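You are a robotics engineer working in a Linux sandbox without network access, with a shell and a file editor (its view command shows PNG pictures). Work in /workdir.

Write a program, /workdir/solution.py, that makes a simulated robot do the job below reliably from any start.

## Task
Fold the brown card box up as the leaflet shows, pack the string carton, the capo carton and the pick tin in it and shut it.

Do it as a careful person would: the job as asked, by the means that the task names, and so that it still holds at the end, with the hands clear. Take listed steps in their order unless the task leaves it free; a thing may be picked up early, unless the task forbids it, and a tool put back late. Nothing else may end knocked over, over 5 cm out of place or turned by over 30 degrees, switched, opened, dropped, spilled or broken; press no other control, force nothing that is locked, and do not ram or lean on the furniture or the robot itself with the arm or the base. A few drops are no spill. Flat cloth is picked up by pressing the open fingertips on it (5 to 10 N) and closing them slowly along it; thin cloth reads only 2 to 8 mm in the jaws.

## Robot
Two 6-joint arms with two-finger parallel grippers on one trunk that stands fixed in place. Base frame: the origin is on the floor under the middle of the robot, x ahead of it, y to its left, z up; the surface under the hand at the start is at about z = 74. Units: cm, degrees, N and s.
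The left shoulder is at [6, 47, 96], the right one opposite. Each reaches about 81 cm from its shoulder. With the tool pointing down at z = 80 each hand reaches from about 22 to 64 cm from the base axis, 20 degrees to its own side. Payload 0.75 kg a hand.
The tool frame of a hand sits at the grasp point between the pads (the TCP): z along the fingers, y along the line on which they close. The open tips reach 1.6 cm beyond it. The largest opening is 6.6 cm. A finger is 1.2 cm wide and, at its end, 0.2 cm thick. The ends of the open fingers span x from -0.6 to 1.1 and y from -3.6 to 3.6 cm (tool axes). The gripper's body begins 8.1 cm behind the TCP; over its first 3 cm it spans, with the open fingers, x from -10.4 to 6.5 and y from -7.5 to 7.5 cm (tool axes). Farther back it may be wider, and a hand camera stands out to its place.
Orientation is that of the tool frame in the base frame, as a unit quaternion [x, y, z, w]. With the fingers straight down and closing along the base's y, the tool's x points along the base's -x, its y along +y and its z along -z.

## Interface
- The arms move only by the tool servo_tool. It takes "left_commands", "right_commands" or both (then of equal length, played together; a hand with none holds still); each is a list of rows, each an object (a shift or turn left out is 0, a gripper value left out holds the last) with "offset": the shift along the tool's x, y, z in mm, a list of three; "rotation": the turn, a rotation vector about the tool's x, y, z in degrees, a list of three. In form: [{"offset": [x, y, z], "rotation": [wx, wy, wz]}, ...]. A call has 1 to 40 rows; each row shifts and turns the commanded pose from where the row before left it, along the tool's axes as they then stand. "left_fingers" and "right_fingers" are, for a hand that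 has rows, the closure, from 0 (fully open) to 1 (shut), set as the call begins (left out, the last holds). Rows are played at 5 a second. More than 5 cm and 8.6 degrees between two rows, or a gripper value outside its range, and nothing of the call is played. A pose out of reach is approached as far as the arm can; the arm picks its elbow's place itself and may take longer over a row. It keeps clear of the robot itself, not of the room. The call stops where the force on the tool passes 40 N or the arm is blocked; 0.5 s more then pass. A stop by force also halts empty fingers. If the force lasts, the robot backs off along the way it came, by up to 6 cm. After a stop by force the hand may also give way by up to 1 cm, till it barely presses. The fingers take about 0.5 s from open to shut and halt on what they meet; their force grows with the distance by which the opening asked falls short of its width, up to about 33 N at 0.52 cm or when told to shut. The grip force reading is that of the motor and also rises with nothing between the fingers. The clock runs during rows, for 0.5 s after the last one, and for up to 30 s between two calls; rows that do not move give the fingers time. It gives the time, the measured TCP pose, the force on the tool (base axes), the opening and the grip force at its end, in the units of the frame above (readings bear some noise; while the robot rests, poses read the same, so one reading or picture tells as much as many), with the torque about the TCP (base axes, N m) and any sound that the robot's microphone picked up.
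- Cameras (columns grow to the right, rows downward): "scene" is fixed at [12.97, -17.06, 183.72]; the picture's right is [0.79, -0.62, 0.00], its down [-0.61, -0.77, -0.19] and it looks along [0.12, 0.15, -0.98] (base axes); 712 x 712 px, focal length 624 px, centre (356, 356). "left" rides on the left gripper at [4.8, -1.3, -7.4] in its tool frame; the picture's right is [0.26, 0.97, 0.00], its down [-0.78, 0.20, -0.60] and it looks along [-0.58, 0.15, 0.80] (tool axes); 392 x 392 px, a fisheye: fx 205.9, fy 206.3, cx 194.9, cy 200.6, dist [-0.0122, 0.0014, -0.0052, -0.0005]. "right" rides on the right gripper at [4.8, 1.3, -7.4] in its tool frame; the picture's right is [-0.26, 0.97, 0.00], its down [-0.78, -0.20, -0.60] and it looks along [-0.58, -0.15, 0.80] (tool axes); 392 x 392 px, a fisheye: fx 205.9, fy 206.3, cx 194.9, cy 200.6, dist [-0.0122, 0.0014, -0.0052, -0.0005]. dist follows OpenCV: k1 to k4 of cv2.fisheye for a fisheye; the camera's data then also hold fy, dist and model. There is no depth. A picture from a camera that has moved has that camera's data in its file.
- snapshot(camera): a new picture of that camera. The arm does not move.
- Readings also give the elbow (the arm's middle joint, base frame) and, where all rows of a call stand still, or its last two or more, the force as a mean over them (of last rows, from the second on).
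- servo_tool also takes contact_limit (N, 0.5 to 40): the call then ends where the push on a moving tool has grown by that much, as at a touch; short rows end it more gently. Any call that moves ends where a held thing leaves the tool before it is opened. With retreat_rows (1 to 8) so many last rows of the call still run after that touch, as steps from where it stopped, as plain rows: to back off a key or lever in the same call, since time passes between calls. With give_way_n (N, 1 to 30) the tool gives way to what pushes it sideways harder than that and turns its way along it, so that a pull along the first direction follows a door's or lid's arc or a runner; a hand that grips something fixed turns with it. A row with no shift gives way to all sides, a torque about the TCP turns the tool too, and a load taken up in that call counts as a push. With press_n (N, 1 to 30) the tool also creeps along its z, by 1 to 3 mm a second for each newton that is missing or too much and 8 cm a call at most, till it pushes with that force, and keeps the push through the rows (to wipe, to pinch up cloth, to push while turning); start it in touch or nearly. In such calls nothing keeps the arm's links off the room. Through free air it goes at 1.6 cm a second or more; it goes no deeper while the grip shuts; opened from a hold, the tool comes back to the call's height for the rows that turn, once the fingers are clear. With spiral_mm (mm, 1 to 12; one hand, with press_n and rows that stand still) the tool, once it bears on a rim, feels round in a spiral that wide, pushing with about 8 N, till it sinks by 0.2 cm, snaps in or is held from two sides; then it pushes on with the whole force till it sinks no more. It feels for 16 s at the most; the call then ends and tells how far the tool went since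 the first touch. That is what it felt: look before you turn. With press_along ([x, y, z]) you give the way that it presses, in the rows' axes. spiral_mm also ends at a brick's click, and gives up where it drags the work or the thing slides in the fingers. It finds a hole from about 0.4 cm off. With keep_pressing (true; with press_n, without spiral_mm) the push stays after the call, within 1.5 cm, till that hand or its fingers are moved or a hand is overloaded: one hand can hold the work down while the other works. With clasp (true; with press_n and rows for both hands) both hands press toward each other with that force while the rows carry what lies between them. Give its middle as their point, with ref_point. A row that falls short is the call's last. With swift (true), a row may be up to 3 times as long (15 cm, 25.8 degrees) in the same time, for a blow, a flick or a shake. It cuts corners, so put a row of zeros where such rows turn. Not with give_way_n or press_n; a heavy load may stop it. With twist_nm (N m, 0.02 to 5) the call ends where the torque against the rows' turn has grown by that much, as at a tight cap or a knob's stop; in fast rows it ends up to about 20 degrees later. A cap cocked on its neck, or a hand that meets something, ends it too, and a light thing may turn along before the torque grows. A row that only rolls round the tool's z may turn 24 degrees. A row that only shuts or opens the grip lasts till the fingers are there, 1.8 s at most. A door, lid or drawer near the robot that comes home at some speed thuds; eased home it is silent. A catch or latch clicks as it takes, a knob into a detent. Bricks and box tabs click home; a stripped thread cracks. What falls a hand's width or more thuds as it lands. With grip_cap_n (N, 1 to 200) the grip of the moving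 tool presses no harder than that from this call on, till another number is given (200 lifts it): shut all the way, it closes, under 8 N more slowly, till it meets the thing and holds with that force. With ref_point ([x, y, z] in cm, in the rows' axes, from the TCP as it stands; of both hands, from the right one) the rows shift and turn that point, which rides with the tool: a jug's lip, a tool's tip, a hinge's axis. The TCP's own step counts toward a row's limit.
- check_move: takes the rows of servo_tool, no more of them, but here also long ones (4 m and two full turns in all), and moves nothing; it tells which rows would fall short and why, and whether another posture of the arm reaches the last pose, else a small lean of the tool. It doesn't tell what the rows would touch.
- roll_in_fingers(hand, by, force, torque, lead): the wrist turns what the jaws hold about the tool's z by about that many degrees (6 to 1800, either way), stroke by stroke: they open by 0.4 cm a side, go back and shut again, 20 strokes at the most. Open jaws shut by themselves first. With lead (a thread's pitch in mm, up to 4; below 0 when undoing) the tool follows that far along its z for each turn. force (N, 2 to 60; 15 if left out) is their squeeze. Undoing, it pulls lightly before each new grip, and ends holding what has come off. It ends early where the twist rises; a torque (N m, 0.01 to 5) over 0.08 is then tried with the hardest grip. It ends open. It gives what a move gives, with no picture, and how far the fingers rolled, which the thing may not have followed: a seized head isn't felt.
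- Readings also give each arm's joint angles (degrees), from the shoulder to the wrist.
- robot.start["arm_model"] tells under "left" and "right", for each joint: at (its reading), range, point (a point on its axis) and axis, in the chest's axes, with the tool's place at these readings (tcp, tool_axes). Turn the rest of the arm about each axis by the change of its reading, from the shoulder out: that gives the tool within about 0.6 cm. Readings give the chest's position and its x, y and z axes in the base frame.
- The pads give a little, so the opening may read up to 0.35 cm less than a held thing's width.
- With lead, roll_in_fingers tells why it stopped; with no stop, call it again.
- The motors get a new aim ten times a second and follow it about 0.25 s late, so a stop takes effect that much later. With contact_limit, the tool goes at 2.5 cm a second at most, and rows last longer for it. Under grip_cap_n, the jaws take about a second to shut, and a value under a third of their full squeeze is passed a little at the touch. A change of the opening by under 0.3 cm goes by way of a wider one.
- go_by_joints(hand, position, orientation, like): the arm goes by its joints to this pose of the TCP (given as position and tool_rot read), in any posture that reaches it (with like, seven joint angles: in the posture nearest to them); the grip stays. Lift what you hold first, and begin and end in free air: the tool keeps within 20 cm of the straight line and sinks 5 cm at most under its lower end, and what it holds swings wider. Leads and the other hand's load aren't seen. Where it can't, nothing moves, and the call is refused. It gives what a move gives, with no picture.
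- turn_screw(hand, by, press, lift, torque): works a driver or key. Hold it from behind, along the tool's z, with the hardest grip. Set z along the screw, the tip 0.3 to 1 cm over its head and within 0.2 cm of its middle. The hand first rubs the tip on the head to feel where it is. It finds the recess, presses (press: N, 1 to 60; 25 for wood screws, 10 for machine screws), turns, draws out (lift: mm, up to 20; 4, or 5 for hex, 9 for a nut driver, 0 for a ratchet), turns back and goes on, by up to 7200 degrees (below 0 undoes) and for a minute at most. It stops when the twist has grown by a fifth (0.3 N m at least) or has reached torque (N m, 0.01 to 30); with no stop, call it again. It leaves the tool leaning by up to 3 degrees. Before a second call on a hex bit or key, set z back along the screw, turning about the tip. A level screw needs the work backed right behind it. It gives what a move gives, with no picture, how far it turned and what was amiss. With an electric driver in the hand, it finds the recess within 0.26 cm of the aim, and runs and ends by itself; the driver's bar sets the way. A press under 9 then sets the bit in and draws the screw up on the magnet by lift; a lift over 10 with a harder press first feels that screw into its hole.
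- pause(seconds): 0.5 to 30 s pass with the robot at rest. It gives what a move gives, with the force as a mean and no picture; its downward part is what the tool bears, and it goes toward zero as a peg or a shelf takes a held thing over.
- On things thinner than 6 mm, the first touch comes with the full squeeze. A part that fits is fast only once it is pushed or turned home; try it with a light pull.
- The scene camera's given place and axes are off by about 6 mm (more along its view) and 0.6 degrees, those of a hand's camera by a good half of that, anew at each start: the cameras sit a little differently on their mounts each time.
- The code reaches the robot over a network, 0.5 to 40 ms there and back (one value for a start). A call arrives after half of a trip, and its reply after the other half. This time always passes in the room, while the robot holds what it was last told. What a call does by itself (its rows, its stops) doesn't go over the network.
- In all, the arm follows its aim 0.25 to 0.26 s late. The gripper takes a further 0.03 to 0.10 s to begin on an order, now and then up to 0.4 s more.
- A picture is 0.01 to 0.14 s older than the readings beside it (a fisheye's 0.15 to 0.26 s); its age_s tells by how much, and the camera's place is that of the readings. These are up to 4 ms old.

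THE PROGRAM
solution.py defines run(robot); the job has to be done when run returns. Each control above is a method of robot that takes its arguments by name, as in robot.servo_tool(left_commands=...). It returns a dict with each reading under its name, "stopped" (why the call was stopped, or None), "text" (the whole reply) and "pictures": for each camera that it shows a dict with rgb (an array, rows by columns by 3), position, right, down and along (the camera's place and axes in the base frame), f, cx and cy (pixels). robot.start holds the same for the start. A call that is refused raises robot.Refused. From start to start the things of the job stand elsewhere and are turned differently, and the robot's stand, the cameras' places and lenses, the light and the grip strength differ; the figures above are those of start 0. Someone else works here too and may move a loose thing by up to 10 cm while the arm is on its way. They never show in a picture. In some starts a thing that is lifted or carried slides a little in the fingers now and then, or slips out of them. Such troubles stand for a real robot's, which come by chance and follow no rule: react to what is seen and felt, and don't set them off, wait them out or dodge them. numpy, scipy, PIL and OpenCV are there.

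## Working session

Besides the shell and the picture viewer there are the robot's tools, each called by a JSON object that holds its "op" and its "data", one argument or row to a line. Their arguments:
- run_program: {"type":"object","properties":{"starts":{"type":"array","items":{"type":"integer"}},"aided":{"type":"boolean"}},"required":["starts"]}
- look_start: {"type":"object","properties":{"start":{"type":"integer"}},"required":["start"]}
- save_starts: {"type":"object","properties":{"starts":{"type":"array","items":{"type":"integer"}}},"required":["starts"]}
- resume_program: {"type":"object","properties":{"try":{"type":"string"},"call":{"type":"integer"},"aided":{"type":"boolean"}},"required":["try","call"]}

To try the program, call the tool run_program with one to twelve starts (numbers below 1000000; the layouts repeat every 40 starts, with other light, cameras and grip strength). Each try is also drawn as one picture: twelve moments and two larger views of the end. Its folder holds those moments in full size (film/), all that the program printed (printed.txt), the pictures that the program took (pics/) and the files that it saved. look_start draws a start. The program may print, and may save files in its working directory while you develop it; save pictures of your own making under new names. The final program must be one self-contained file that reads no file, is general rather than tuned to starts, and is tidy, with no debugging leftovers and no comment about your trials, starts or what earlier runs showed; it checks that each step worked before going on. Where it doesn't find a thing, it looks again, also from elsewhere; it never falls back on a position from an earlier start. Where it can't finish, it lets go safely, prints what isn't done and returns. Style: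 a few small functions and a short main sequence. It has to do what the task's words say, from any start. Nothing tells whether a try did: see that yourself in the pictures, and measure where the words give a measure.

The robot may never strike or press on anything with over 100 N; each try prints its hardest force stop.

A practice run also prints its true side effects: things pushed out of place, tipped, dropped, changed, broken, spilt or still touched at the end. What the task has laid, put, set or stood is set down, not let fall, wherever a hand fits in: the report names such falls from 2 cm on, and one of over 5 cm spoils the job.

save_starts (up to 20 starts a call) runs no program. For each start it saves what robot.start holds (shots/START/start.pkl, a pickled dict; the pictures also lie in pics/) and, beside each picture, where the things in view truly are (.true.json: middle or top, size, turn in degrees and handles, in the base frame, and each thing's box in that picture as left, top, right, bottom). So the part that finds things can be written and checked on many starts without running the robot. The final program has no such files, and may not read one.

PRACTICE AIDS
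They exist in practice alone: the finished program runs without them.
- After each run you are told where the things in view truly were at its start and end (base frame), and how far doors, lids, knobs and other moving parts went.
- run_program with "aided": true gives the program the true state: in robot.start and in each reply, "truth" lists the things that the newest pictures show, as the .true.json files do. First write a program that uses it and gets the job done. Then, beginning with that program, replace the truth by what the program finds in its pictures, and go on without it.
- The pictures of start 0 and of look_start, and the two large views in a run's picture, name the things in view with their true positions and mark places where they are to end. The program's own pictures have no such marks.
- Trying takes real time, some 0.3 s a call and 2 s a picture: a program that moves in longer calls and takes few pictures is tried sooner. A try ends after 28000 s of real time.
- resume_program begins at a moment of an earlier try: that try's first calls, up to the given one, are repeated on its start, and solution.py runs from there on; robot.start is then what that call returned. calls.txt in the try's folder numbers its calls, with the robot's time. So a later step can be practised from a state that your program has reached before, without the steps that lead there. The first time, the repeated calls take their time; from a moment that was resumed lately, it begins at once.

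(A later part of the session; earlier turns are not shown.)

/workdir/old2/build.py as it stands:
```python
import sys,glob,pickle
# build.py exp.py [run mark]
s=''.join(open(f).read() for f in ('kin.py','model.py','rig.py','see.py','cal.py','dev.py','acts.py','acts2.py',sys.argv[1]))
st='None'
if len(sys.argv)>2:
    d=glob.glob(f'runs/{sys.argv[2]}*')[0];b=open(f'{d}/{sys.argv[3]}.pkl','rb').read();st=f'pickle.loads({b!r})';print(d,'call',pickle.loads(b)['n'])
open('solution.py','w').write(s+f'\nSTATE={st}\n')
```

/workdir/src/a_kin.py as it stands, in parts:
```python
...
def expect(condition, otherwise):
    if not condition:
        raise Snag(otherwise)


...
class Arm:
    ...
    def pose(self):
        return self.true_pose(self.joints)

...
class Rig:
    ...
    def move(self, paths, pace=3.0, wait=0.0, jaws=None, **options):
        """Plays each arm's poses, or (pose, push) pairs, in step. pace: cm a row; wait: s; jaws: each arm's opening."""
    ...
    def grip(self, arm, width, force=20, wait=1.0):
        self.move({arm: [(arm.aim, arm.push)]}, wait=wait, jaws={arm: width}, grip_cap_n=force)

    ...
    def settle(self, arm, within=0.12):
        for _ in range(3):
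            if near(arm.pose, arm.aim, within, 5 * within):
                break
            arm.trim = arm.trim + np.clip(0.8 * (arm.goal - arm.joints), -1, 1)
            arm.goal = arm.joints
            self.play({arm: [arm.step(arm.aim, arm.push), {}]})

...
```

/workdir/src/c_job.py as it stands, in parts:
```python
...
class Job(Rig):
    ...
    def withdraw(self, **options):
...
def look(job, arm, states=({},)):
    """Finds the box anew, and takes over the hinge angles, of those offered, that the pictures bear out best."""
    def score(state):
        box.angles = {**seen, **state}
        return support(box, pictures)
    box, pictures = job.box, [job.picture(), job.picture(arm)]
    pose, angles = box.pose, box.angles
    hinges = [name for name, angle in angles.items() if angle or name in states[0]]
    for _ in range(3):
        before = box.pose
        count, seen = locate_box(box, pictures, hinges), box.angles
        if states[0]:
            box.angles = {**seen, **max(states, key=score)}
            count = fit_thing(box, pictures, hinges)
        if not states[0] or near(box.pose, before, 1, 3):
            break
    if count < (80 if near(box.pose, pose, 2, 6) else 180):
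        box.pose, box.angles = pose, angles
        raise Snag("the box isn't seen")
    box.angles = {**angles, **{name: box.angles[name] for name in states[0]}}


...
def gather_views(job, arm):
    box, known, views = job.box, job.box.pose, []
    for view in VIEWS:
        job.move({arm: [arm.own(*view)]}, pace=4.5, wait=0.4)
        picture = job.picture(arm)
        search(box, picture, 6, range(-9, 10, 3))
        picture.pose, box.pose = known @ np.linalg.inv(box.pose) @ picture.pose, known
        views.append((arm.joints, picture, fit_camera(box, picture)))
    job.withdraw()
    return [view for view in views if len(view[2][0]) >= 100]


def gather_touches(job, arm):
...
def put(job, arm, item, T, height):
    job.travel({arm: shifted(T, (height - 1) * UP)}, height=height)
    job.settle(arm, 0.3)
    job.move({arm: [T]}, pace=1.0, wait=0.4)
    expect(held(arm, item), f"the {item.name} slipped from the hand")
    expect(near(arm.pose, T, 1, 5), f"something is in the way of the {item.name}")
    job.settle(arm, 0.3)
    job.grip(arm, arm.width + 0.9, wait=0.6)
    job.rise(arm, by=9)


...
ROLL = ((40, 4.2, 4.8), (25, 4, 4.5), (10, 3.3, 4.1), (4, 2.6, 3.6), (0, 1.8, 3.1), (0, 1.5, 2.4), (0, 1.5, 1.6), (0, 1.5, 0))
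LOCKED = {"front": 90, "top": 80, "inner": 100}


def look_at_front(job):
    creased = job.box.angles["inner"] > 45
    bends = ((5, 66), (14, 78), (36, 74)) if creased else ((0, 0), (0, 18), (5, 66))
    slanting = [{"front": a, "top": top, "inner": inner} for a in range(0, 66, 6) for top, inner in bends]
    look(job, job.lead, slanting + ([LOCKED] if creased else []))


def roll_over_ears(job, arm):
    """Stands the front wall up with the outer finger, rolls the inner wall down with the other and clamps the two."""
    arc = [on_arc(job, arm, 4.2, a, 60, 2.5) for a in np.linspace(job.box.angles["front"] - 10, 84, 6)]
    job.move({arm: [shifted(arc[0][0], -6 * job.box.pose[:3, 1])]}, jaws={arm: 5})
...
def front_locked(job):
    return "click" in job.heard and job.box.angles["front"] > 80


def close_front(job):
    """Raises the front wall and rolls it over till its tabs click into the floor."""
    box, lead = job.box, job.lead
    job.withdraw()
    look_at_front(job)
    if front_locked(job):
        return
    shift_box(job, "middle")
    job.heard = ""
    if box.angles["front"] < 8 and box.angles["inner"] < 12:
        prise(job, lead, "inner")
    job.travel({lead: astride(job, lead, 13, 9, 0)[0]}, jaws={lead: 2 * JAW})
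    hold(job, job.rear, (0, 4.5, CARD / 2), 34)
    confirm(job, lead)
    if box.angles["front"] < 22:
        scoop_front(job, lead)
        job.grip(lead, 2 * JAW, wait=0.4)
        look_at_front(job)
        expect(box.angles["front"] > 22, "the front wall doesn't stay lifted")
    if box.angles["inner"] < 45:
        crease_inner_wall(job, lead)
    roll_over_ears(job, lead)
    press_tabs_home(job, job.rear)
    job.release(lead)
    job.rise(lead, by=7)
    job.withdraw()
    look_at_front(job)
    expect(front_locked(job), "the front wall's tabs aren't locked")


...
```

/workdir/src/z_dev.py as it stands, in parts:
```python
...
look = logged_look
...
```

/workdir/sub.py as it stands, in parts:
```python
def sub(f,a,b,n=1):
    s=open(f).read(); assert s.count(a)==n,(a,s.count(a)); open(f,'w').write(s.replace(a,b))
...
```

```bash
cd /workdir && cat src/a_kin.py
```

```text
"""Folds a mailer box up from its flat blank, packs two cartons and a tin in it and shuts it. Units: cm, degrees, N."""
from contextlib import contextmanager, suppress

import cv2
import numpy as np
from scipy.optimize import least_squares
from scipy.spatial.transform import Rotation as Rot

TABLE = 74.0
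CARD = 0.28
JAW = 3.3
TIP = np.array([0.5, 0.0, 1.6])
UP = np.array([0.0, 0.0, 1.0])
SIGN = {"left": 1.0, "right": -1.0}
FAR = 44.0  # Beyond this x a hand may touch the leaflet.


class Snag(Exception):
    """A step went wrong and may be tried again."""


class Slip(Snag):
    """What the jaws held has left them."""


class Unfinished(Exception):
    """A step can't be done."""


def expect(condition, otherwise):
    if not condition:
        raise Snag(otherwise)


# ---------------------------------------------------------------- geometry

def cs(angle):
    return np.cos(np.radians(angle)), np.sin(np.radians(angle))


def turn(vector):
    return cv2.Rodrigues(np.radians(np.asarray(vector, float)))[0]


def rotvec(R):
    return Rot.from_matrix(R).as_rotvec(degrees=True)


def ry(angle):
    return turn([0, angle, 0])


def rz(angle):
    return turn([0, 0, angle])


def heading(v):
    return np.degrees(np.arctan2(v[1], v[0]))


def unit(v):
    return v / (np.linalg.norm(v, axis=-1, keepdims=True) + 1e-12)


def dot(a, b):
    return np.sum(a * b, axis=-1)


def frame(R=np.eye(3), origin=(0, 0, 0)):
    T = np.eye(4)
    T[:3, :3], T[:3, 3] = R, origin
    return T


def apply(T, points):
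    return np.asarray(points, float) @ T[:3, :3].T + T[:3, 3]


def shifted(T, v):
    return frame(T[:3, :3], T[:3, 3] + v)


def nudge(v):
    return frame(turn(v[:3]), v[3:])


def gap(A, B):
    return np.linalg.norm(A[:3, 3] - B[:3, 3]), np.linalg.norm(rotvec(B[:3, :3] @ A[:3, :3].T))


def near(A, B, distance, angle):
    return np.less(gap(A, B), (distance, angle)).all()


def slid(T, v):
    """The frame T moved along the table by (x, y, yaw)."""
    return frame(rz(v[2]) @ T[:3, :3], T[:3, 3] + [v[0], v[1], 0])


def slide(A, B):
    return np.array([*(B - A)[:2, 3], heading(B[:3, :3] @ A[0, :3])])


# ---------------------------------------------------------------- the arms

SAG = np.array([0, 0.13, 0.27, 0, 0, 0])
DRAG = np.array([0.22, 0.18, 0.3, 0.15, 0.17, 0.25])
DRAG_PER_LOAD = np.array([0, 0.075, 0.045, 0, 0, 0])
GIVE = np.array([0.75, 0.26, 0.22, 1.0, 0.42, 1.3])


def shoulder(side):
    return np.array([6, 47 * SIGN[side], 96])


def forward(side, q):
    s = SIGN[side]
    base = rz(-s * q[0])
    R = base @ ry(q[1] + q[2]) @ rz(-s * q[3]) @ ry(q[4]) @ rz(-s * q[5])
    wrist = base @ (ry(q[1]) @ [6, 0, 30] + ry(q[1] + q[2]) @ [0, 0, 30])
    return frame(R, shoulder(side) + wrist + 20 * R[:, 2])


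def inverse(side, T):
    s, w = SIGN[side], T[:3, 3] - 20 * T[:3, 2] - shoulder(side)
    d, upper = np.linalg.norm(w), np.hypot(6, 30)
    a = np.degrees(np.arccos(np.clip((upper ** 2 + d * d - 900) / (2 * upper * d), -1, 1)))
    b = np.degrees(np.arccos(np.clip((900 + d * d - upper ** 2) / (60 * d), -1, 1)))
    lean = heading([w[2], np.hypot(w[0], w[1])])
    q2 = lean - a - heading([30, 6])
    M = (rz(heading(w)) @ ry(lean + b)).T @ T[:3, :3]
    return np.array([-s * heading(w), q2, lean + b - q2, -s * heading(M[:, 2]),
                     np.degrees(np.arccos(np.clip(M[2, 2], -1, 1))), -s * heading([-M[2, 0], M[2, 1]])])


def jacobian(side, q):
    T, moved = forward(side, q), [forward(side, q + step) for step in 0.01 * np.eye(6)]
    return np.array([[*(U - T)[:3, 3], *rotvec(U[:3, :3] @ T[:3, :3].T)] for U in moved]).T / 0.01


def load(side, q):
    upper, fore = (ry(q[1]) @ [6, 0, 30])[0], 30 * cs(q[1] + q[2])[1]
    outer = 6.4 * (rz(SIGN[side] * q[0]) @ forward(side, q)[:3, 2])[0] + 1.15 * fore
    return np.array([0, outer + 2 * upper, outer, 0, 0, 0]) / 10


def attitude(side, T):
    """The tool's tilt from upright and its turn about the vertical, within the wrist's range."""
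    tilt = unit(np.cross(-UP, T[:3, 2])) * np.degrees(np.arccos(np.clip(-T[2, 2], -1, 1)))
    stop = heading(T[:3, 3] - shoulder(side))
    return np.array([*tilt[:2], stop + (heading(turn(-tilt) @ T[:3, 0]) - stop) % (360 * SIGN[side])])


def between(side, A, B, u):
    a = (1 - u) * attitude(side, A) + u * attitude(side, B)
    return frame(turn([*a[:2], 0]) @ rz(a[2]) @ turn([180, 0, 0]), (1 - u) * A[:3, 3] + u * B[:3, 3])


def hand(B, point, facing=(1, 0), lean=(0, 0), finger=(0, 0)):
    """The tool's pose that puts the fingertips' middle, or the tip that is `finger` off it, at a point of frame B."""
    M = B[:3, :3] @ turn([-lean[1], lean[0], 0])
    x, z = M @ [*facing, 0], -M[:, 2]
    R = np.column_stack([x, np.cross(z, x), z])
    return frame(R, apply(B, point) - M @ [*finger, 0] - R @ TIP)


def read_pose(reading, side):
    return frame(Rot.from_quat(reading[side + "_tool_rot"]).as_matrix(), reading[side + "_position"])


def camera_pose(cam):
    axes = np.column_stack([cam["right"], cam["down"], cam["along"]])
    return frame(Rot.from_matrix(axes).as_matrix(), cam["position"])


class Arm:
    """Turns true poses and wanted pushes into rows, allowing for the joints' offsets, sag, friction and give."""

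    def __init__(self, side, reading):
        self.side, self.offset, self.shift = side, np.zeros(6), np.zeros(3)
        self.mount = self.drawn_mount = np.linalg.inv(read_pose(reading, side)) @ camera_pose(reading["pictures"][side])
        self.read(reading)
        self.restart()

    def read(self, reading):
        self.joints = inverse(self.side, read_pose(reading, self.side))
        self.width, self.squeeze = reading[self.side + "_gripper_width"], reading[self.side + "_finger_force"]

    @property
    def pose(self):
        return self.true_pose(self.joints)

    def true_pose(self, q):
        return shifted(forward(self.side, q + self.offset), self.shift)

    def joints_for(self, T):
        return inverse(self.side, shifted(T, -self.shift)) - self.offset

    def own(self, x, y, z, facing=180, lean=(0, 0)):
        """A pose given for the left arm, mirrored for the right."""
        return hand(frame(np.diag([1, SIGN[self.side], 1])), (x, y, z), cs(facing), lean)

    @property
    def home(self):
        return self.own(30, 27, 98)

    def restart(self):
        self.way, self.trim, self.push = np.zeros(6), np.zeros(6), np.zeros(3)
        self.lead = -SAG * load(self.side, self.joints)
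        self.guess_command()

    def guess_command(self):
        self.command, self.guessed = forward(self.side, self.joints + self.lead), True
        self.stay()

    def stay(self):
        self.aim, self.goal = self.pose, self.joints

    def step(self, aim, push):
        q = self.joints_for(aim)
        self.way = np.clip(self.way + (q - self.goal) / 0.1, -1, 1)
        self.aim, self.goal, self.push = aim, q, push
        weight, J = load(self.side, q), jacobian(self.side, q)
        torque = 0.573 * J[:3].T @ push + J[3:].T @ np.cross(aim[:3, :3] @ TIP, push) / 100
        self.lead = (DRAG + DRAG_PER_LOAD * np.abs(weight)) * self.way - SAG * weight + GIVE * torque + self.trim
        D = np.linalg.inv(self.command) @ forward(self.side, q + self.lead)
        v = np.r_[rotvec(D[:3, :3]), D[:3, 3]]
        v /= max(1, np.linalg.norm(v[:3]) / 8.4, np.linalg.norm(v[3:]) / 4.9)
        self.command = self.command @ nudge(v)
        return {"offset": list(10 * v[3:]), "rotation": list(v[:3])}


class Rig:
    """Both arms and the three cameras."""

    def __init__(self, robot):
        self.robot, self.heard, self.pictures = robot, "", {}
        self.arms = [Arm(side, robot.start) for side in SIGN]
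        self.scene_pose = camera_pose(robot.start["pictures"]["scene"])

    def take(self, reading):
        self.heard, self.pictures = self.heard + reading["text"], {}
        for arm in self.arms:
            arm.read(reading)

    def picture(self, arm=None):
        name = arm.side if arm else "scene"
        if name not in self.pictures:
            cam = self.robot.snapshot(camera=name)["pictures"][name]
            self.pictures[name] = Picture(cam, arm.pose @ arm.mount if arm else self.scene_pose)
        return self.pictures[name]

    def play(self, rows, **options):
        fell_short = False
        for i in range(0, max(map(len, rows.values())), 40):
            reading = self.robot.servo_tool(**{arm.side + "_commands": r[i:i + 40] for arm, r in rows.items()}, **options)
            self.take(reading)
            if reading["stopped"]:
                self.resume(rows)
                raise (Slip if "left the tool" in reading["stopped"] else Snag)(reading["stopped"])
            fell_short = fell_short or "out of reach" in reading["text"]
        if fell_short:
            close = all(near(arm.pose, arm.aim, 1, 4) for arm in rows)
            for arm in rows:
                arm.guess_command()
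            expect(close, "a pose is out of reach")

    def resume(self, stopped):
        """A stop makes both arms stay where they are; one that was holding something down takes its push up again."""
        for arm in self.arms:
            aim, push = arm.aim, arm.push
            arm.restart()
            if arm not in stopped and push.any():
                self.move({arm: [(aim, push)]})

    def move(self, paths, pace=3.0, wait=0.0, jaws=None, **options):
        """Plays each arm's poses, or (pose, push) pairs, in step. pace: cm a row; wait: s; jaws: each arm's opening."""
        paths = {arm: [w if isinstance(w, tuple) else (w, np.zeros(3)) for w in path] for arm, path in paths.items()}
        rows = {arm: [] for arm in paths}
        for i in range(max(map(len, paths.values()))):
            legs = {arm: (arm.aim, arm.push, *path[min(i, len(path) - 1)]) for arm, path in paths.items()}
            n = 1 + int(max(max(gap(A, B)[0] / pace, np.linalg.norm(G - F) / 4,
                                np.linalg.norm(attitude(arm.side, A) - attitude(arm.side, B)) / min(6.5, 5 * pace))
                            for arm, (A, F, B, G) in legs.items()))
            for arm, (A, F, B, G) in legs.items():
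                rows[arm] += [arm.step(between(arm.side, A, B, j / n), F + (G - F) * j / n) for j in range(1, n + 1)]
        for arm, width in (jaws or {}).items():
            options[arm.side + "_fingers"] = float(np.clip(1 - width / (2 * JAW), 0, 1))
        self.play({arm: r + [{}] * round(5 * wait) for arm, r in rows.items()}, **options)

    def grip(self, arm, width, force=20, wait=1.0):
        self.move({arm: [(arm.aim, arm.push)]}, wait=wait, jaws={arm: width}, grip_cap_n=force)

    def release(self, arm, width=2 * JAW):
        arm.stay()
        self.move({arm: [arm.aim]}, wait=0.2)
        self.grip(arm, width, wait=0.6)

    def travel(self, goals, height=8, **options):
        """Goes to each arm's goal, keeping the fingertips so high over the table and the hand clear of the leaflet."""
        def over(T):
            return shifted(T, max(0, TABLE + height + JAW * abs(T[2, 1]) - apply(T, TIP)[2]) * UP)

        def drawn_in(arm, T):
            out = (T[:3, 3] - shoulder(arm.side)) * [1, 1, 0]
            return shifted(T, min(0, FAR - T[0, 3]) * out / out[0])

        def way(arm, A, B):
            return [A, B] if near(A, B, 6, 20) else [A, drawn_in(arm, A), drawn_in(arm, B), B]
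        self.move({arm: way(arm, over(arm.aim), over(T)) + [T] for arm, T in goals.items()}, **options)

    def swing(self, arm, aim):
        """Goes by the joints, after which the robot's commanded pose is known exactly."""
        q = arm.joints_for(aim)
        command = forward(arm.side, q - SAG * load(arm.side, q))
        self.take(self.robot.go_by_joints(hand=arm.side, position=list(command[:3, 3]),
                                          orientation=list(Rot.from_matrix(command[:3, :3]).as_quat())))
        arm.restart()
        arm.command, arm.aim, arm.goal, arm.guessed = command, aim, q, False

    def settle(self, arm, within=0.12):
        for _ in range(3):
            if near(arm.pose, arm.aim, within, 5 * within):
                break
            arm.trim = arm.trim + np.clip(0.8 * (arm.goal - arm.joints), -1, 1)
            arm.goal = arm.joints
            self.play({arm: [arm.step(arm.aim, arm.push), {}]})

    def press(self, goals, force):
        self.move({arm: [(T, -3 * UP)] for arm, T in goals.items()}, pace=0.4, wait=0.2)
        for arm in goals:
            arm.stay()
        self.move({arm: [(arm.aim, -force * UP)] for arm in goals})

    def rise(self, *arms, by=2):
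        for arm in arms:
            arm.stay()
        self.move({arm: [shifted(arm.aim, min(by, 2) * UP), shifted(arm.aim, by * UP)] for arm in arms}, pace=1.5)
```

```bash
cd /workdir && sed -n 342,432p src/c_job.py; cat build.py | head -60; cat sub.py
```

```text
def pack(job, item):
    """Lays a thing in the box. One that has slipped into it is taken up again, if the hand can get at it."""
    def spot(z):
        end = 1 if arm is job.rear else -1
        return job.at(item.spot[0], 0.3 + end * item.spot[1], z, 0, (0, end))
    shift_box(job, "turned")
    box, arm = job.box, find(job, item)
    room = all(inside(box, apply(grasp(arm, item), (0, y, 0))) for y in (-5.2, 5.2))
    if inside(box, item.place) and not (room and handy(arm, item)):
        return
    with carrying(job, arm, item):
        job.travel({arm: spot(7)}, height=7, wait=0.2)
        look(job, arm)
        put(job, arm, item, spot(CARD / 2 + GRIP_HEIGHT), 7)
    expect(any(inside(box, place) for place in item.patches(job.picture(arm))), f"the {item.name} isn't in the box")


# ---------------------------------------------------------------- folding

def crease(box, name):
    """A frame on a flat panel's crease, with x pointing out along the panel, and the panel's length."""
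    _, point, axis, outline = box.parts[name]
    H = frame(rz(heading(axis) + 90), (*point, 0))
    return box.pose @ H, ((np.array(outline) - point) @ H[:2, 0]).max()


def stance(arm, H, u, h, roll=0, finger=0, tilt=0):
    """The jaws across the crease H, with the point `finger` out from their middle at (u, h), rolled inward."""
    way = np.sign(H[:2, 1] @ [-1, SIGN[arm.side]])
    return hand(H, (u, 0, h), (0, way), (-roll, way * tilt), (finger, 0))


def hold(job, arm, spot, lean, force=18, facing=(1, 0)):
    """Pins the card down with shut fingertips."""
    T = job.at(*spot, lean, facing)
    job.travel({arm: shifted(T, UP)}, jaws={arm: 0})
    job.settle(arm, 0.25)
    job.press({arm: T}, force)


def pinch_rim(job, arm, name):
    """Pinches a flat panel between its rim and a fingertip pressed on the card behind its crease; gives the opening."""
    H, length = crease(job.box, name)
    job.travel({arm: stance(arm, H, length / 2, 7)}, jaws={arm: 2 * JAW}, wait=0.2)
    confirm(job, arm)
    (H, length), width = crease(job.box, name), min(length + 1.5, 6.55)
    T = stance(arm, H, length + 0.55 - width, CARD / 2, -np.degrees(0.28 / width), -width / 2)
    job.move({arm: [shifted(T, 0.8 * UP)]}, pace=1.5, jaws={arm: width})
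    job.settle(arm)
    job.press({arm: T}, 8)
    job.grip(arm, width - 1, 14)
    arm.stay()
    return width - 1


def prise(job, arm, name):
    """Rolls the pinched panel up about the pressed fingertip, so that it stays lifted enough for a finger."""
    def rolled(*rolls):
        return [(stance(arm, H, u, h, roll, -half), -19 * UP - 5 * H[:3, 0]) for roll in rolls]
    for _ in range(3):
        width = pinch_rim(job, arm, name)
        H, half = crease(job.box, name)[0], arm.width / 2
        u, _, h = apply(np.linalg.inv(H) @ arm.pose, TIP) + [-half, 0, 0.08]
        level, lifted = -np.degrees(0.28 / arm.width), False
        with suppress(Slip):
            job.move({arm: rolled(level)}, wait=0.2)
            job.move({arm: rolled(level, level, level, 0, 6, 12, 18)}, pace=0.8, jaws={arm: width - 0.5}, grip_cap_n=14)
            job.move({arm: rolled(18, 25, 31, 37)}, pace=0.8, wait=3, jaws={arm: width - 1.2}, grip_cap_n=14)
            lifted = arm.squeeze > 2
            job.move({arm: [(arm.aim, -11 * UP)]})
        job.move({arm: [(arm.aim, -3 * UP)]}, jaws={arm: arm.width + 0.6})
        job.rise(arm, by=4)
        job.box.angles[name] = 18 if lifted else 8
        if lifted:
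            return
    raise Snag(f"the {name} can't be lifted")


def push_over(job, arm, name, angle, tilt):
    """Pushes a lifted panel round its crease with the outer finger and holds it there till the card has set."""
    def at(a, back=0, force=0.028):
        (c, s), r = cs(a), length - 1.1
        if a < 90:
            u, h = (length - 0.25) * c + CARD / 2 * s, max(0.6, length * s - 1.1 - 0.3 * c)
        else:
            u, h = r * c + CARD / 2 * s, r * s - CARD / 2 * c
        return stance(arm, H, u + back, h, 0, JAW, tilt), force * a * H[:3, :3] @ [-s, 0, c]
    (H, length), trim = crease(job.box, name), arm.trim
    job.move({arm: [at(0, 0.8)]}, pace=1.5)
    job.move({arm: [at(a) for a in (0, 15, 25, 35, *range(45, int(angle), 15), angle)]}, pace=0.7, wait=0.4)
    job.settle(arm)
# build.py final | build.py dev [last=N] [snags=N] [from=RUN:MARK] [x=extra.py]
import sys,glob,pickle
o=dict(a.split('=') for a in sys.argv[2:])
s=''.join(open('src/'+f).read() for f in ('a_kin.py','b_see.py','c_job.py'))
if sys.argv[1]=='dev':
    s+=open('src/z_dev.py').read();st='None'
    if 'from' in o:
        r,m=o['from'].split(':');d=glob.glob(f'runs/{r}*')[0];b=open(f'{d}/mark{m}.pkl','rb').read();st=f'pickle.loads({b!r})';print(d,'call',pickle.loads(b)['n'])
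    s+=f"\nSTATE={st}\nLAST={o.get('last',99)}\nFIRST={o.get('first')}\nMAX_SNAGS={o.get('snags',6)}\n"
    if 'x' in o: s+=open(o['x']).read()
open('solution.py','w').write(s);compile(s,'solution.py','exec')
def sub(f,a,b,n=1):
    s=open(f).read(); assert s.count(a)==n,(a,s.count(a)); open(f,'w').write(s.replace(a,b))
A='src/a_kin.py';B='src/b_see.py';C='src/c_job.py';Z='src/z_dev.py'
```

```bash
cd /workdir && python3 - <<'E'
from sub import *
sub(C,'''    job.settle(arm, 0.3)
    job.move({arm: [T]}, pace=1.0, wait=0.4)
''','''    job.settle(arm, 0.3)
    trim = arm.trim
    job.move({arm: [T]}, pace=1.0, wait=0.4)
''')
sub(C,'''    job.settle(arm, 0.3)
    job.grip(arm, arm.width + 0.9, wait=0.6)
''','''    if arm.pose[2, 3] < T[2, 3] + 0.4:
        job.settle(arm, 0.3)
    job.grip(arm, arm.width + 0.9, wait=0.6)
    arm.trim = trim
''')
sub(C,'''LOCKED = {"front": 90, "top": 80, "inner": 100}


def look_at_front(job):
    creased = job.box.angles["inner"] > 45
    bends = ((5, 66), (14, 78), (36, 74)) if creased else ((0, 0), (0, 18), (5, 66))
    slanting = [{"front": a, "top": top, "inner": inner} for a in range(0, 66, 6) for top, inner in bends]
    look(job, job.lead, slanting + ([LOCKED] if creased else []))
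''','''LOCKED = {"front": 90, "top": 80, "inner": 100}
PLAIN, CREASED = [(0, 0), (0, 18), (0, 30)], [(5, 66), (14, 78), (36, 74)]


def is_creased(box):
    return box.angles["inner"] > 45


def look_at_front(job, bends):
    """Measures how the front wall stands; bends are the angles that its top strip and inner wall may have."""
    slanting = [{"front": a, "top": top, "inner": inner} for a in range(0, 66, 6) for top, inner in bends]
    look(job, job.lead, slanting + ([LOCKED] if is_creased(job.box) else []))
''')
sub(C,'''    job.withdraw()
    look_at_front(job)
    if front_locked(job):
''','''    job.withdraw()
    look_at_front(job, CREASED if is_creased(box) else PLAIN + CREASED[:1])
    if front_locked(job):
''')
sub(C,'''        look_at_front(job)
        expect(box.angles["front"] > 22''','''        look_at_front(job, CREASED if is_creased(box) else PLAIN)
        expect(box.angles["front"] > 22''')
sub(C,'''    if box.angles["inner"] < 45:
        crease_inner_wall''','''    if not is_creased(box):
        crease_inner_wall''')
sub(C,'''    look_at_front(job)
    expect(front_locked''','''    look_at_front(job, CREASED)
    expect(front_locked''')
sub(C,'else 180):','else 150):')
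E
grep -n "look_at_front" src/*.py; cat src/z_dev.py; cat src/b_see.py
```

```text
src/c_job.py:569:def look_at_front(job, bends):
src/c_job.py:626:    look_at_front(job, CREASED if is_creased(box) else PLAIN + CREASED[:1])
src/c_job.py:639:        look_at_front(job, CREASED if is_creased(box) else PLAIN)
src/c_job.py:648:    look_at_front(job, CREASED)


# ================= development harness =================
import pickle, sys, time, traceback
np.set_printoptions(precision=2, suppress=True, linewidth=220)
def log(*a, f='log.txt'):
    with open(f, 'a') as h: print(*a, file=h)
def brief(*a): log(*a); log(*a, f='brief.txt')
NAMES = {'right side':'near side','left side':'far side','right front ear':'near front ear','left front ear':'far front ear','right back ear':'near back ear','left back ear':'far back ear','front wall':'front','wall top':'top','inner wall':'inner','back wall':'back','lid':'lid','lid flap':'flap','right lid wing':'near wing','left lid wing':'far wing'}
def abbr(k): return ''.join(w[0] for w in k.split()) if ' ' in k else k
class Spy:
    def __init__(s, robot):
        s.robot, s.n, s.Refused, s.start, s.ang, s.things, s.last, s.box, s.t = robot, 0, robot.Refused, robot.start, {}, {}, {}, None, 0
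        s.note(robot.start)
    def note(s, r):
        s.r = r; s.t = r.get('t', s.t)
        for t in r.get('truth', []):
            s.things[t['name']] = t
            if t['name'] == 'brown card box': s.box = (*t['centre'][:2], t['yaw'] % 360, t['tilt'])
        for t in r.get('truth', []):
            k = NAMES.get(t['name'][15:])
            if k and s.box:
                if not 90 < s.box[2] < 270: k = k.replace('near', 'X').replace('far', 'near').replace('X', 'far')
                s.ang[k] = t['now']
    def __getattr__(s, name):
        def call(**k):
            s.n += 1
            try: r = getattr(s.robot, name)(**k)
            except s.Refused as e: brief('  ! refused', s.n, name, str(e)[:200]); raise
            s.note(r)
            for l in r['text'].split('\n'):
                if any(w in l for w in ('stopped', 'reach', 'sound', 'hear', 'click', 'clear', 'left the')): brief('  !', s.n, l[:200])
            return r
        return call
    def news(s):
        d = {abbr(k): round(v) for k, v in s.ang.items() if abs(v - s.last.get(k, 0)) > 1}
        s.last.update({k: v for k, v in s.ang.items() if abbr(k) in d})
        o = ' '.join(f'{k}={v}' for k, v in d.items())
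        if s.box and s.box != s.last.get('box'): o += ' box(%.1f,%.1f,%.0f,%.0f)' % s.box; s.last['box'] = s.box
        for k in ('string carton', 'capo carton', 'pick tin'):
            t = s.things.get(k)
            if t and np.linalg.norm(np.array(t['centre']) - s.last.get(k, 0)) > 0.3:
                s.last[k] = np.array(t['centre']); o += f" {k[:4]}{s.last[k]}y{t['yaw']:.0f}" + (f"t{t['tilt']:.0f}" if t.get('tilt') else '')
        return o
def caller():
    fs = [f for f in traceback.extract_stack()[:-2] if f.name not in ('play', 'move', 'travel', 'grip', '<lambda>', 'logged_look', 'confirm')]
    return f'{fs[-1].name}:{fs[-1].lineno}'
_play = Rig.play
def play(job, rows, **o):
    try: _play(job, rows, **o)
    finally:
        S = job.robot; B = job.box.pose; out = f'{S.n} {caller()} '
        for a in rows:
            T = np.linalg.inv(B) @ a.pose
            tips = [apply(T, TIP + [0, e * a.width / 2, 0]) for e in ((1, -1) if a.width > 1 else (0,))]
            out += f"{a.side[0].upper()}{''.join(map(str, tips))} e{B[:3,:3].T @ (a.pose - a.aim)[:3,3]} F{(B[:3,:3].T @ S.r[a.side + '_wrist_force']).round().astype(int)} w{a.width:.2f}/{a.squeeze:.0f} "
        log(out.replace('  ', ' ').replace('[ ', '[').replace(' ]', ']'), S.news())
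Rig.play = play
_picture = Rig.picture
def picture(job, arm=None):
    p = _picture(job, arm)
    if not hasattr(p, 'n'): p.n = job.robot.n; p.name = arm.side if arm else 'scene'; POSES[p.n] = (p.name, p.pose, job.box.pose, dict(job.box.angles), dict(job.robot.ang)); pickle.dump(POSES, open('poses.pkl', 'wb'))
    return p
POSES = {}
Rig.picture = picture
_look, _locate_box, _locate = look, locate_box, Item.locate
def locate_box(box, pictures, hinges):
    box.count = _locate_box(box, pictures, hinges); return box.count
def logged_look(job, arm, states=({},)):
    before = job.box.pose; t0 = time.process_time()
    try: _look(job, arm, states)
    finally:
        S, B = job.robot, job.box.pose
        err = np.array([B[0,3]-S.box[0], B[1,3]-S.box[1], (heading(B[:,1])-90-S.box[2]+180)%360-180]) if S.box else ''
        (brief if states[0] else log)(f'{S.n} LOOK {caller()} n={job.box.count} moved{slide(before, B)} err{err}', *(f'{abbr(k)} {job.box.angles[k]:.1f}/{S.ang.get(k, -1):.1f}' for k in states[0]), f'cpu{time.process_time()-t0:.1f}', S.news())
look = logged_look
def locate(item, picture, *e):
    ok = _locate(item, picture, *e); t = SPY[0].things.get(item.name)
    log(f'{picture.n} locate {item.name} {picture.name} {ok}', *((item.place, round(heading(item.pose[:,0])), 'err', item.place[:2] - t['centre'][:2] if t else '', round((heading(item.pose[:,0]) - t['yaw'] + 90) % 180 - 90) if t else '') if ok else ()))
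    return ok
Item.locate = locate
_back_off = back_off
def back_off(job):
    e = sys.exc_info(); brief('  SNAG', job.robot.n, repr(e[1])[:150], [f'{f.name}:{f.lineno}' for f in traceback.extract_tb(e[2])[1:4]])
    job.snags += 1
    if job.snags > MAX_SNAGS: raise Unfinished('dev: too many snags')
    _back_off(job)
SPY = []
def run(robot):
    if STATE: robot.start['pictures'] = {k: dict(position=[0,0,0], right=[1,0,0], down=[0,1,0], along=[0,0,1]) for k in (*SIGN, 'scene')}
    S = Spy(robot); SPY.append(S); job = Job(S); job.snags = 0; first = 0
    if STATE:
        for a, d in zip(job.arms, STATE['arms']): a.__dict__.update(d); a.read(robot.start)
        job.box.pose, job.box.angles, job.scene_pose, first, S.n, S.box = STATE['pose'], STATE['angles'], STATE['scene'], STATE['next'], STATE['n'], S.box or STATE['box']
        S.ang = {**STATE['ang'], **S.ang}
        for it, p in zip(job.goods, STATE['goods']): it.pose = p
        job.lead, job.rear = job.arms if STATE['lead'] == 'left' else job.arms[::-1]
        if FIRST is not None: first = FIRST; job.box.angles.update({k: v for k, v in S.ang.items() if abs(v - job.box.angles[k]) > 8})
    t0 = time.time()
    try:
        for i, step in list(enumerate(plan(job)))[first:LAST + 1]:
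            log(f'--- {i}', step[0].__name__, *[getattr(a, 'name', a) for a in step[1:]])
            attempt(job, *step)
            pickle.dump(dict(arms=[a.__dict__ for a in job.arms], pose=job.box.pose, angles=job.box.angles, scene=job.scene_pose, next=i + 1, n=S.n, ang=S.ang, box=S.box, goods=[it.pose for it in job.goods], lead=job.lead.side), open(f'mark{i}.pkl', 'wb'))
            brief(f'DONE {i}', step[0].__name__, *[getattr(a, 'name', a) for a in step[1:]], f'call {S.n} t{S.t:.0f} real{time.time()-t0:.0f}')
            if i == 0: brief(*(f'{a.offset} {a.shift}' for a in job.arms))
    except Unfinished as e:
        brief('UNFINISHED', e)
    S.snapshot(camera='scene')
    brief('END', ' '.join(f'{abbr(k)}={v:.0f}' for k, v in S.ang.items() if abs(v) > 0.5))


# ---------------------------------------------------------------- seeing

class Picture:
    def __init__(self, cam, pose):
        self.cam, self.pose, self.tinted = cam, pose, {}
        self.rgb = cv2.GaussianBlur(cam["rgb"].astype(np.float32), (0, 0), 0.7)
        self.fisheye = cam.get("model") == "fisheye"

    @property
    def eye(self):
        return self.pose[:3, 3]

    def pixels(self, points):
        cam, (x, y, z) = self.cam, np.moveaxis(apply(np.linalg.inv(self.pose), points), -1, 0)
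        if self.fisheye:
            r = np.hypot(x, y) + 1e-9
            t = np.minimum(np.arctan2(r, z), 1.4)
            scale = t * np.polyval([*cam["dist"][::-1], 1], t * t) / r
        else:
            scale = 1 / np.maximum(z, 1)
        return np.stack([cam["cx"] + cam["f"] * scale * x, cam["cy"] + cam.get("fy", cam["f"]) * scale * y], -1)

    def shows(self, points):
        uv, size = self.pixels(points), np.array(self.rgb.shape[1::-1])
        inside = ((uv > 3) & (uv < size - 4)).all(-1)
        return inside & (np.linalg.norm(uv / size - 0.5, axis=-1) < 0.53) if self.fisheye else inside

    def sample(self, tint, points):
        if tint not in self.tinted:
            self.tinted[tint] = np.float32(tint(*np.moveaxis(self.rgb, -1, 0)))
        return cv2.remap(self.tinted[tint], np.float32(self.pixels(points)), None, cv2.INTER_LINEAR)


def grid(x, y, z):
    return np.stack(np.meshgrid(x, y, [z], indexing="ij"), -1)[:, :, 0]


class Thing:
    """Hinged slabs on the table. parts: name -> (parent, point on the hinge, hinge axis, convex outline)."""
    blur = 1.0

    def __init__(self, parts, thickness, tint):
        self.parts, self.half, self.tint = parts, thickness / 2, tint
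        self.pose, self.angles = frame(origin=(38, 0, TABLE + self.half)), dict.fromkeys(parts, 0.0)
        self.bounds, rim = [], []
        for i, (*_, outline) in enumerate(parts.values()):
            corners = np.pad(np.array(outline, float), ((0, 0), (0, 1)))
            sides = np.roll(corners, -1, 0) - corners
            normals = unit(np.cross(sides, UP))
            normals *= np.sign(dot(normals, corners - corners.mean(0)))[:, None]
            self.bounds.append((normals, dot(normals, corners)))
            for corner, side, normal in zip(corners, sides, normals):
                n = int(np.linalg.norm(side) / 0.5)
                rim += [(i, corner + side * (k + 0.5) / n, normal) for k in range(n)]
        self.part, self.rim, self.normals = map(np.array, zip(*rim))

    def frames(self, **angles):
        """Each part's frame, with the hinges at their known angles or at those given."""
        F, angles = {None: self.pose}, {**self.angles, **angles}
        for name, (parent, point, axis, _) in self.parts.items():
            R, pivot = turn(angles[name] * np.array([*axis, 0])), np.array([*point, 0])
            F[name] = F[parent] @ frame(R, pivot - R @ pivot)
        return {name: F[name] for name in self.parts}

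    def placed(self, part, local):
        T = np.array(list(self.frames().values()))[part]
        return dot(T[:, :3, :3], local[:, None]) + T[:, :3, 3]

    def silhouette(self, eye):
        """The rim points that stand against the table as seen from the eye: part, own place, place, outward way."""
        F = np.array(list(self.frames().values()))
        R, middle = F[self.part, :3, :3], self.placed(self.part, self.rim)
        normal, up, view = dot(R, self.normals[:, None]), R[:, :, 2], eye - middle
        face = -self.half * np.sign(dot(view, normal) * dot(view, up))[:, None]
        points = middle + face * up
        out = unit(np.cross(eye - points, np.cross(up, normal)))
        out *= np.sign(dot(out, 0.5 * normal + face * up))[:, None]
        clear = np.ones(len(points), bool)
        for G, (normals, limits) in zip(np.linalg.inv(F), self.bounds):
            for beside in (0.05, 0.55):
                start, ray = apply(G, eye), (points + beside * out - eye) @ G[:3, :3].T
                hit = start - ray * (start[2] / ray[:, 2:])
                clear &= (hit @ normals.T > limits).any(1) | (start[2] * ray[:, 2] > 0)
        return self.part[clear], (self.rim + face * UP)[clear], points[clear], out[clear]


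def steps_down(picture, thing, reach):
    """Looks across the silhouette for the strongest step down of the thing's tint, within so many pixels."""
    part, local, points, out = thing.silhouette(picture.eye)
    pixel = out * np.linalg.norm(points - picture.eye, axis=1, keepdims=True) / picture.cam["f"]
    offsets = np.arange(-reach, reach + 0.1, 0.25)
    profile = picture.sample(thing.tint, points[:, None] + pixel[:, None] * offsets[:, None])
    drop = profile[:, :-8] - profile[:, 8:]
    edge = points + pixel * offsets[4:-4][drop.argmax(1), None]
    planes = unit(np.cross(np.cross(points - picture.eye, out), edge - picture.eye)) @ picture.pose[:3, :3]
    shown = picture.shows(points) & picture.shows(edge)
    return drop.max(1)[shown], (part[shown], local[shown], planes[shown])


def find_edges(picture, thing, reach):
    drop, edges = steps_down(picture, thing, reach if picture.fisheye else max(3, reach / 2))
    return [e[drop > 15] for e in edges]


def misfit(picture, thing, edges):
    """How many pixels each rim point lies off the plane through the camera and the edge that was found for it."""
    part, local, planes = edges
    return picture.cam["f"] * dot(planes, unit(apply(np.linalg.inv(picture.pose), thing.placed(part, local))))


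def fit(thing, pictures, change, spread, reaches=(16, 8, 4, 3), most=np.inf):
    """Finds the change, of about the given spread, that lays the silhouette on the edges. Gives those that agree."""
    def errors(v):
        change(v)
        return np.concatenate([misfit(picture, thing, e) for picture, e in zip(pictures, edges)] + [v / spread])
    v = np.zeros(len(spread))
    for reach in reaches:
        edges = [find_edges(picture, thing, reach) for picture in pictures]
        v = least_squares(errors, v, bounds=(-most, most), loss="cauchy", f_scale=reach / 6, xtol=1e-3, ftol=1e-4).x
        change(v)
    return [[e[np.abs(misfit(picture, thing, found)) < thing.blur] for e in found] for picture, found in zip(pictures, edges)]


def fit_thing(thing, pictures, hinges=()):
    """Refines the thing's place and these hinges' angles; gives the number of edges that agree."""
    pose, angles = thing.pose, thing.angles

    def change(v):
        thing.pose = slid(pose, v)
        thing.angles = {**angles, **{name: angles[name] + a for name, a in zip(hinges, v[3:])}}
    return sum(len(part) for part, *_ in fit(thing, pictures, change, np.array([0.5, 0.5, 1.5] + [2.0] * len(hinges))))


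def fit_camera(thing, picture, most=np.inf):
    pose = picture.pose

    def change(v):
        picture.pose = pose @ nudge(v)
    return fit(thing, [picture], change, np.repeat([10, 1], 3), (20, 12, 6, 4, 3), most)[0]


def search(thing, picture, radius, yaws, cell=0.5):
    """Moves the thing to where its silhouette best matches the picture, within a radius and among these turns."""
    start, size, n = thing.pose, int((np.abs(thing.rim).max() + 4) / cell), int(radius / cell)
    span = cell * np.arange(-size - n, size + n + 1)
    table = grid(start[0, 3] + span, start[1, 3] + span, TABLE)
    slope = np.stack(np.gradient(cv2.GaussianBlur(picture.sample(thing.tint, table), (0, 0), 1.2), cell), -1)
    slope *= (cv2.erode(np.uint8(picture.shows(table)), np.ones((7, 7))) / (np.linalg.norm(slope, axis=-1) + 8))[..., None]
    found = []
    for yaw in yaws:
        thing.pose = slid(start, (0, 0, yaw))
        *_, points, out = thing.silhouette(picture.eye)
        cast = picture.eye + (points - picture.eye) * (TABLE - picture.eye[2]) / (points[:, 2:] - picture.eye[2])
        at = np.round((cast - start[:3, 3])[:, :2] / cell).astype(int)
        kept = np.abs(at).max(1) <= size
        template = np.zeros((2 * size + 1, 2 * size + 1, 2), np.float32)
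        np.add.at(template, tuple(at[kept].T + size), -unit(out[kept, :2]))
        score = cv2.matchTemplate(np.float32(slope), template, cv2.TM_CCORR)
        found.append((score.max(), *cell * (np.array(np.unravel_index(score.argmax(), score.shape)) - n), yaw))
    thing.pose = slid(start, max(found)[1:])


def support(thing, pictures):
    return sum(np.sum(np.tanh(steps_down(picture, thing, 3)[0] / 30) - 0.3) for picture in pictures)


# ---------------------------------------------------------------- the things

def mirrored(points):
    return list(points) + [(-x, y) for x, y in points[::-1]]


def blank_panels():
    """The flat blank: x across it, toward the robot once it is placed, and y toward the lid."""
    panels = {"base": (None, (0, 0), (1, 0), mirrored([(9.65, -8.65), (9.65, 8.65)])),
              "front": ("base", (-5, -8.65), (-1, 0), mirrored([(9.78, -13.97), (9.78, -8.65)])),
              "top": ("front", (0, -13.97), (-1, 0), mirrored([(9.38, -14.62), (9.38, -13.97)])),
              "inner": ("top", (-5, -14.62), (-1, 0), mirrored([(9.1, -19.87), (9.38, -14.62)])),
              "back": ("base", (0, 8.65), (1, 0), mirrored([(9.78, 8.65), (9.78, 13.96)])),
              "lid": ("back", (0, 13.96), (1, 0), mirrored([(9.2, 13.96), (9.2, 30.26)])),
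              "flap": ("lid", (0, 30.26), (1, 0), mirrored([(8.8, 30.26), (7.6, 34.75)]))}
    side = [(9.65, -8.31), (15, -8.31), (15, 8.31), (9.65, 8.31)]
    ear = [(10.02, 8.31), (14.82, 8.31), (14.82, 12.35), (13.85, 14.3), (10.02, 14.3)]
    wing = [(9.2, 14.6), (10.8, 15.3), (12.05, 16.55), (13.05, 18.1), (13.78, 19.7), (13.78, 27.8), (9.2, 29.65)]
    for s, where in ((1, "near"), (-1, "far")):
        panels[f"{where} side"] = ("base", (9.65 * s, -5.5), (0, -s), [(x * s, y) for x, y in side])
        panels[f"{where} wing"] = ("lid", (9.2 * s, 25.5), (0, -s), [(x * s, y) for x, y in wing])
        for e, end in ((-1, "front"), (1, "back")):
            panels[f"{where} {end} ear"] = (f"{where} side", (9.65 * s, 8.31 * e), (e, 0), [(x * s, y * e) for x, y in ear])
    return panels


def brown(r, g, b):
    return 1.25 * r - b


def vivid(r, g, b):
    """High where a colour is bright or strong, but not the card's."""
    top, low = np.maximum(np.maximum(r, g), b), np.minimum(np.minimum(r, g), b)
    return 100 * np.log(np.maximum(2 * top - low - 4 * np.maximum(0, np.minimum(r, g) - b), 0) + 30)


def purple(r, g, b):
    return (b > np.minimum(1.3 * g + 10, g + 35)) & (r > np.minimum(1.08 * g, g + 8))


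def green(r, g, b):
    return (g > np.minimum(1.25 * r + 8, r + 35)) & (g > 0.95 * b)


def red(r, g, b):
    return (r > np.minimum(1.5 * g + 15, g + 40)) & (np.abs(g - b) < 0.3 * (r - g) + 3)


class Item(Thing):
    """A thing to pack, gripped across its own y. spot: its x in the box, and its y toward the arm that brings it."""
    blur = 2.0

    def __init__(self, name, colour, outline, spot):
        super().__init__({name: (None, (0, 0), (1, 0), outline)}, 1.75, vivid)
        self.name, self.colour, self.spot = name, colour, spot
        self.length, self.width = np.ptp(outline, axis=0)
        self.round = self.length - self.width < 0.5

    @property
    def place(self):
        return self.pose[:3, 3]

    def patches(self, picture, cell=0.5):
        """Places on the table that show the thing's colour, the strongest first."""
        table = grid(np.arange(18, 78, cell), np.arange(-68, 68, cell), TABLE + self.half)
        share = picture.sample(self.colour, table) * picture.shows(table)
        blob = cv2.GaussianBlur(share, (0, 0), 1.5 / cell) - cv2.GaussianBlur(share, (0, 0), 4 / cell)
        peaks = (blob == cv2.dilate(blob, np.ones((15, 15)))) & (blob > 0.02)
        return table[peaks][np.argsort(-blob[peaks])]

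    def locate(self, picture, *expected):
        """Looks for the thing's shape where its colour shows, and then where it is expected."""
        known = self.pose
        for place in (*self.patches(picture)[:4], *expected):
            self.pose = frame(origin=place)
            search(self, picture, 5.1, [0] if self.round else range(0, 180, 6), cell=0.3)
            if fit_thing(self, [picture]) > 0.6 * len(self.rim) and np.linalg.norm(self.place - place) < self.length / 2 + 1.2:
                return True
        self.pose = known
        return False


def goods():
    return [Item("string carton", purple, mirrored([(4.78, -2.53), (4.78, 2.53)]), (3.5, 2.3)),
            Item("capo carton", green, mirrored([(4.28, -2.03), (4.28, 2.03)]), (-3.7, 2.7)),
            Item("pick tin", red, [2.63 * np.array(cs(a)) for a in range(0, 360, 15)], (-2.4, 4.8))]
```

```bash
cd /workdir && python3 - <<'E'
from sub import *
sub(C,'look_at_front(job, CREASED if is_creased(box) else PLAIN + CREASED[:1])','look_at_front(job, PLAIN + CREASED)')
E
cp -r src old2/src_074; python3 build.py dev; cat S
```

```text
#!/bin/bash
# S RUN: snags, clicks and where the things lay in the box
for d in runs/$1*; do echo "== $d clicks:$(grep -c click $d/brief.txt) $(python3 - $d <<'P'
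import sys,re,numpy as np
t=open(sys.argv[1]+'/log.txt').read();t=t[:t.find('--- 14')] if '--- 14' in t else t
b=re.findall(r'box\(([^)]*)\)',t)
if b:
    x,y,a,_=map(float,b[-1].split(','));c,s=np.cos(np.radians(a)),np.sin(np.radians(a))
    for k in('stri','capo','pick'):
        m=re.findall(k+r'\[(.*?)\]y(-?\d+)(t\d+)?',t)
        if m: p=np.array(m[-1][0].split(),float);print(f'{k}({c*(p[0]-x)+s*(p[1]-y):.1f},{-s*(p[0]-x)+c*(p[1]-y):.1f},{p[2]:.1f}){m[-1][2]}',end=' ')
P
)"; grep "SNAG\|UNFIN\|passed its\|refused" $d/brief.txt | cut -c1-200; done
```

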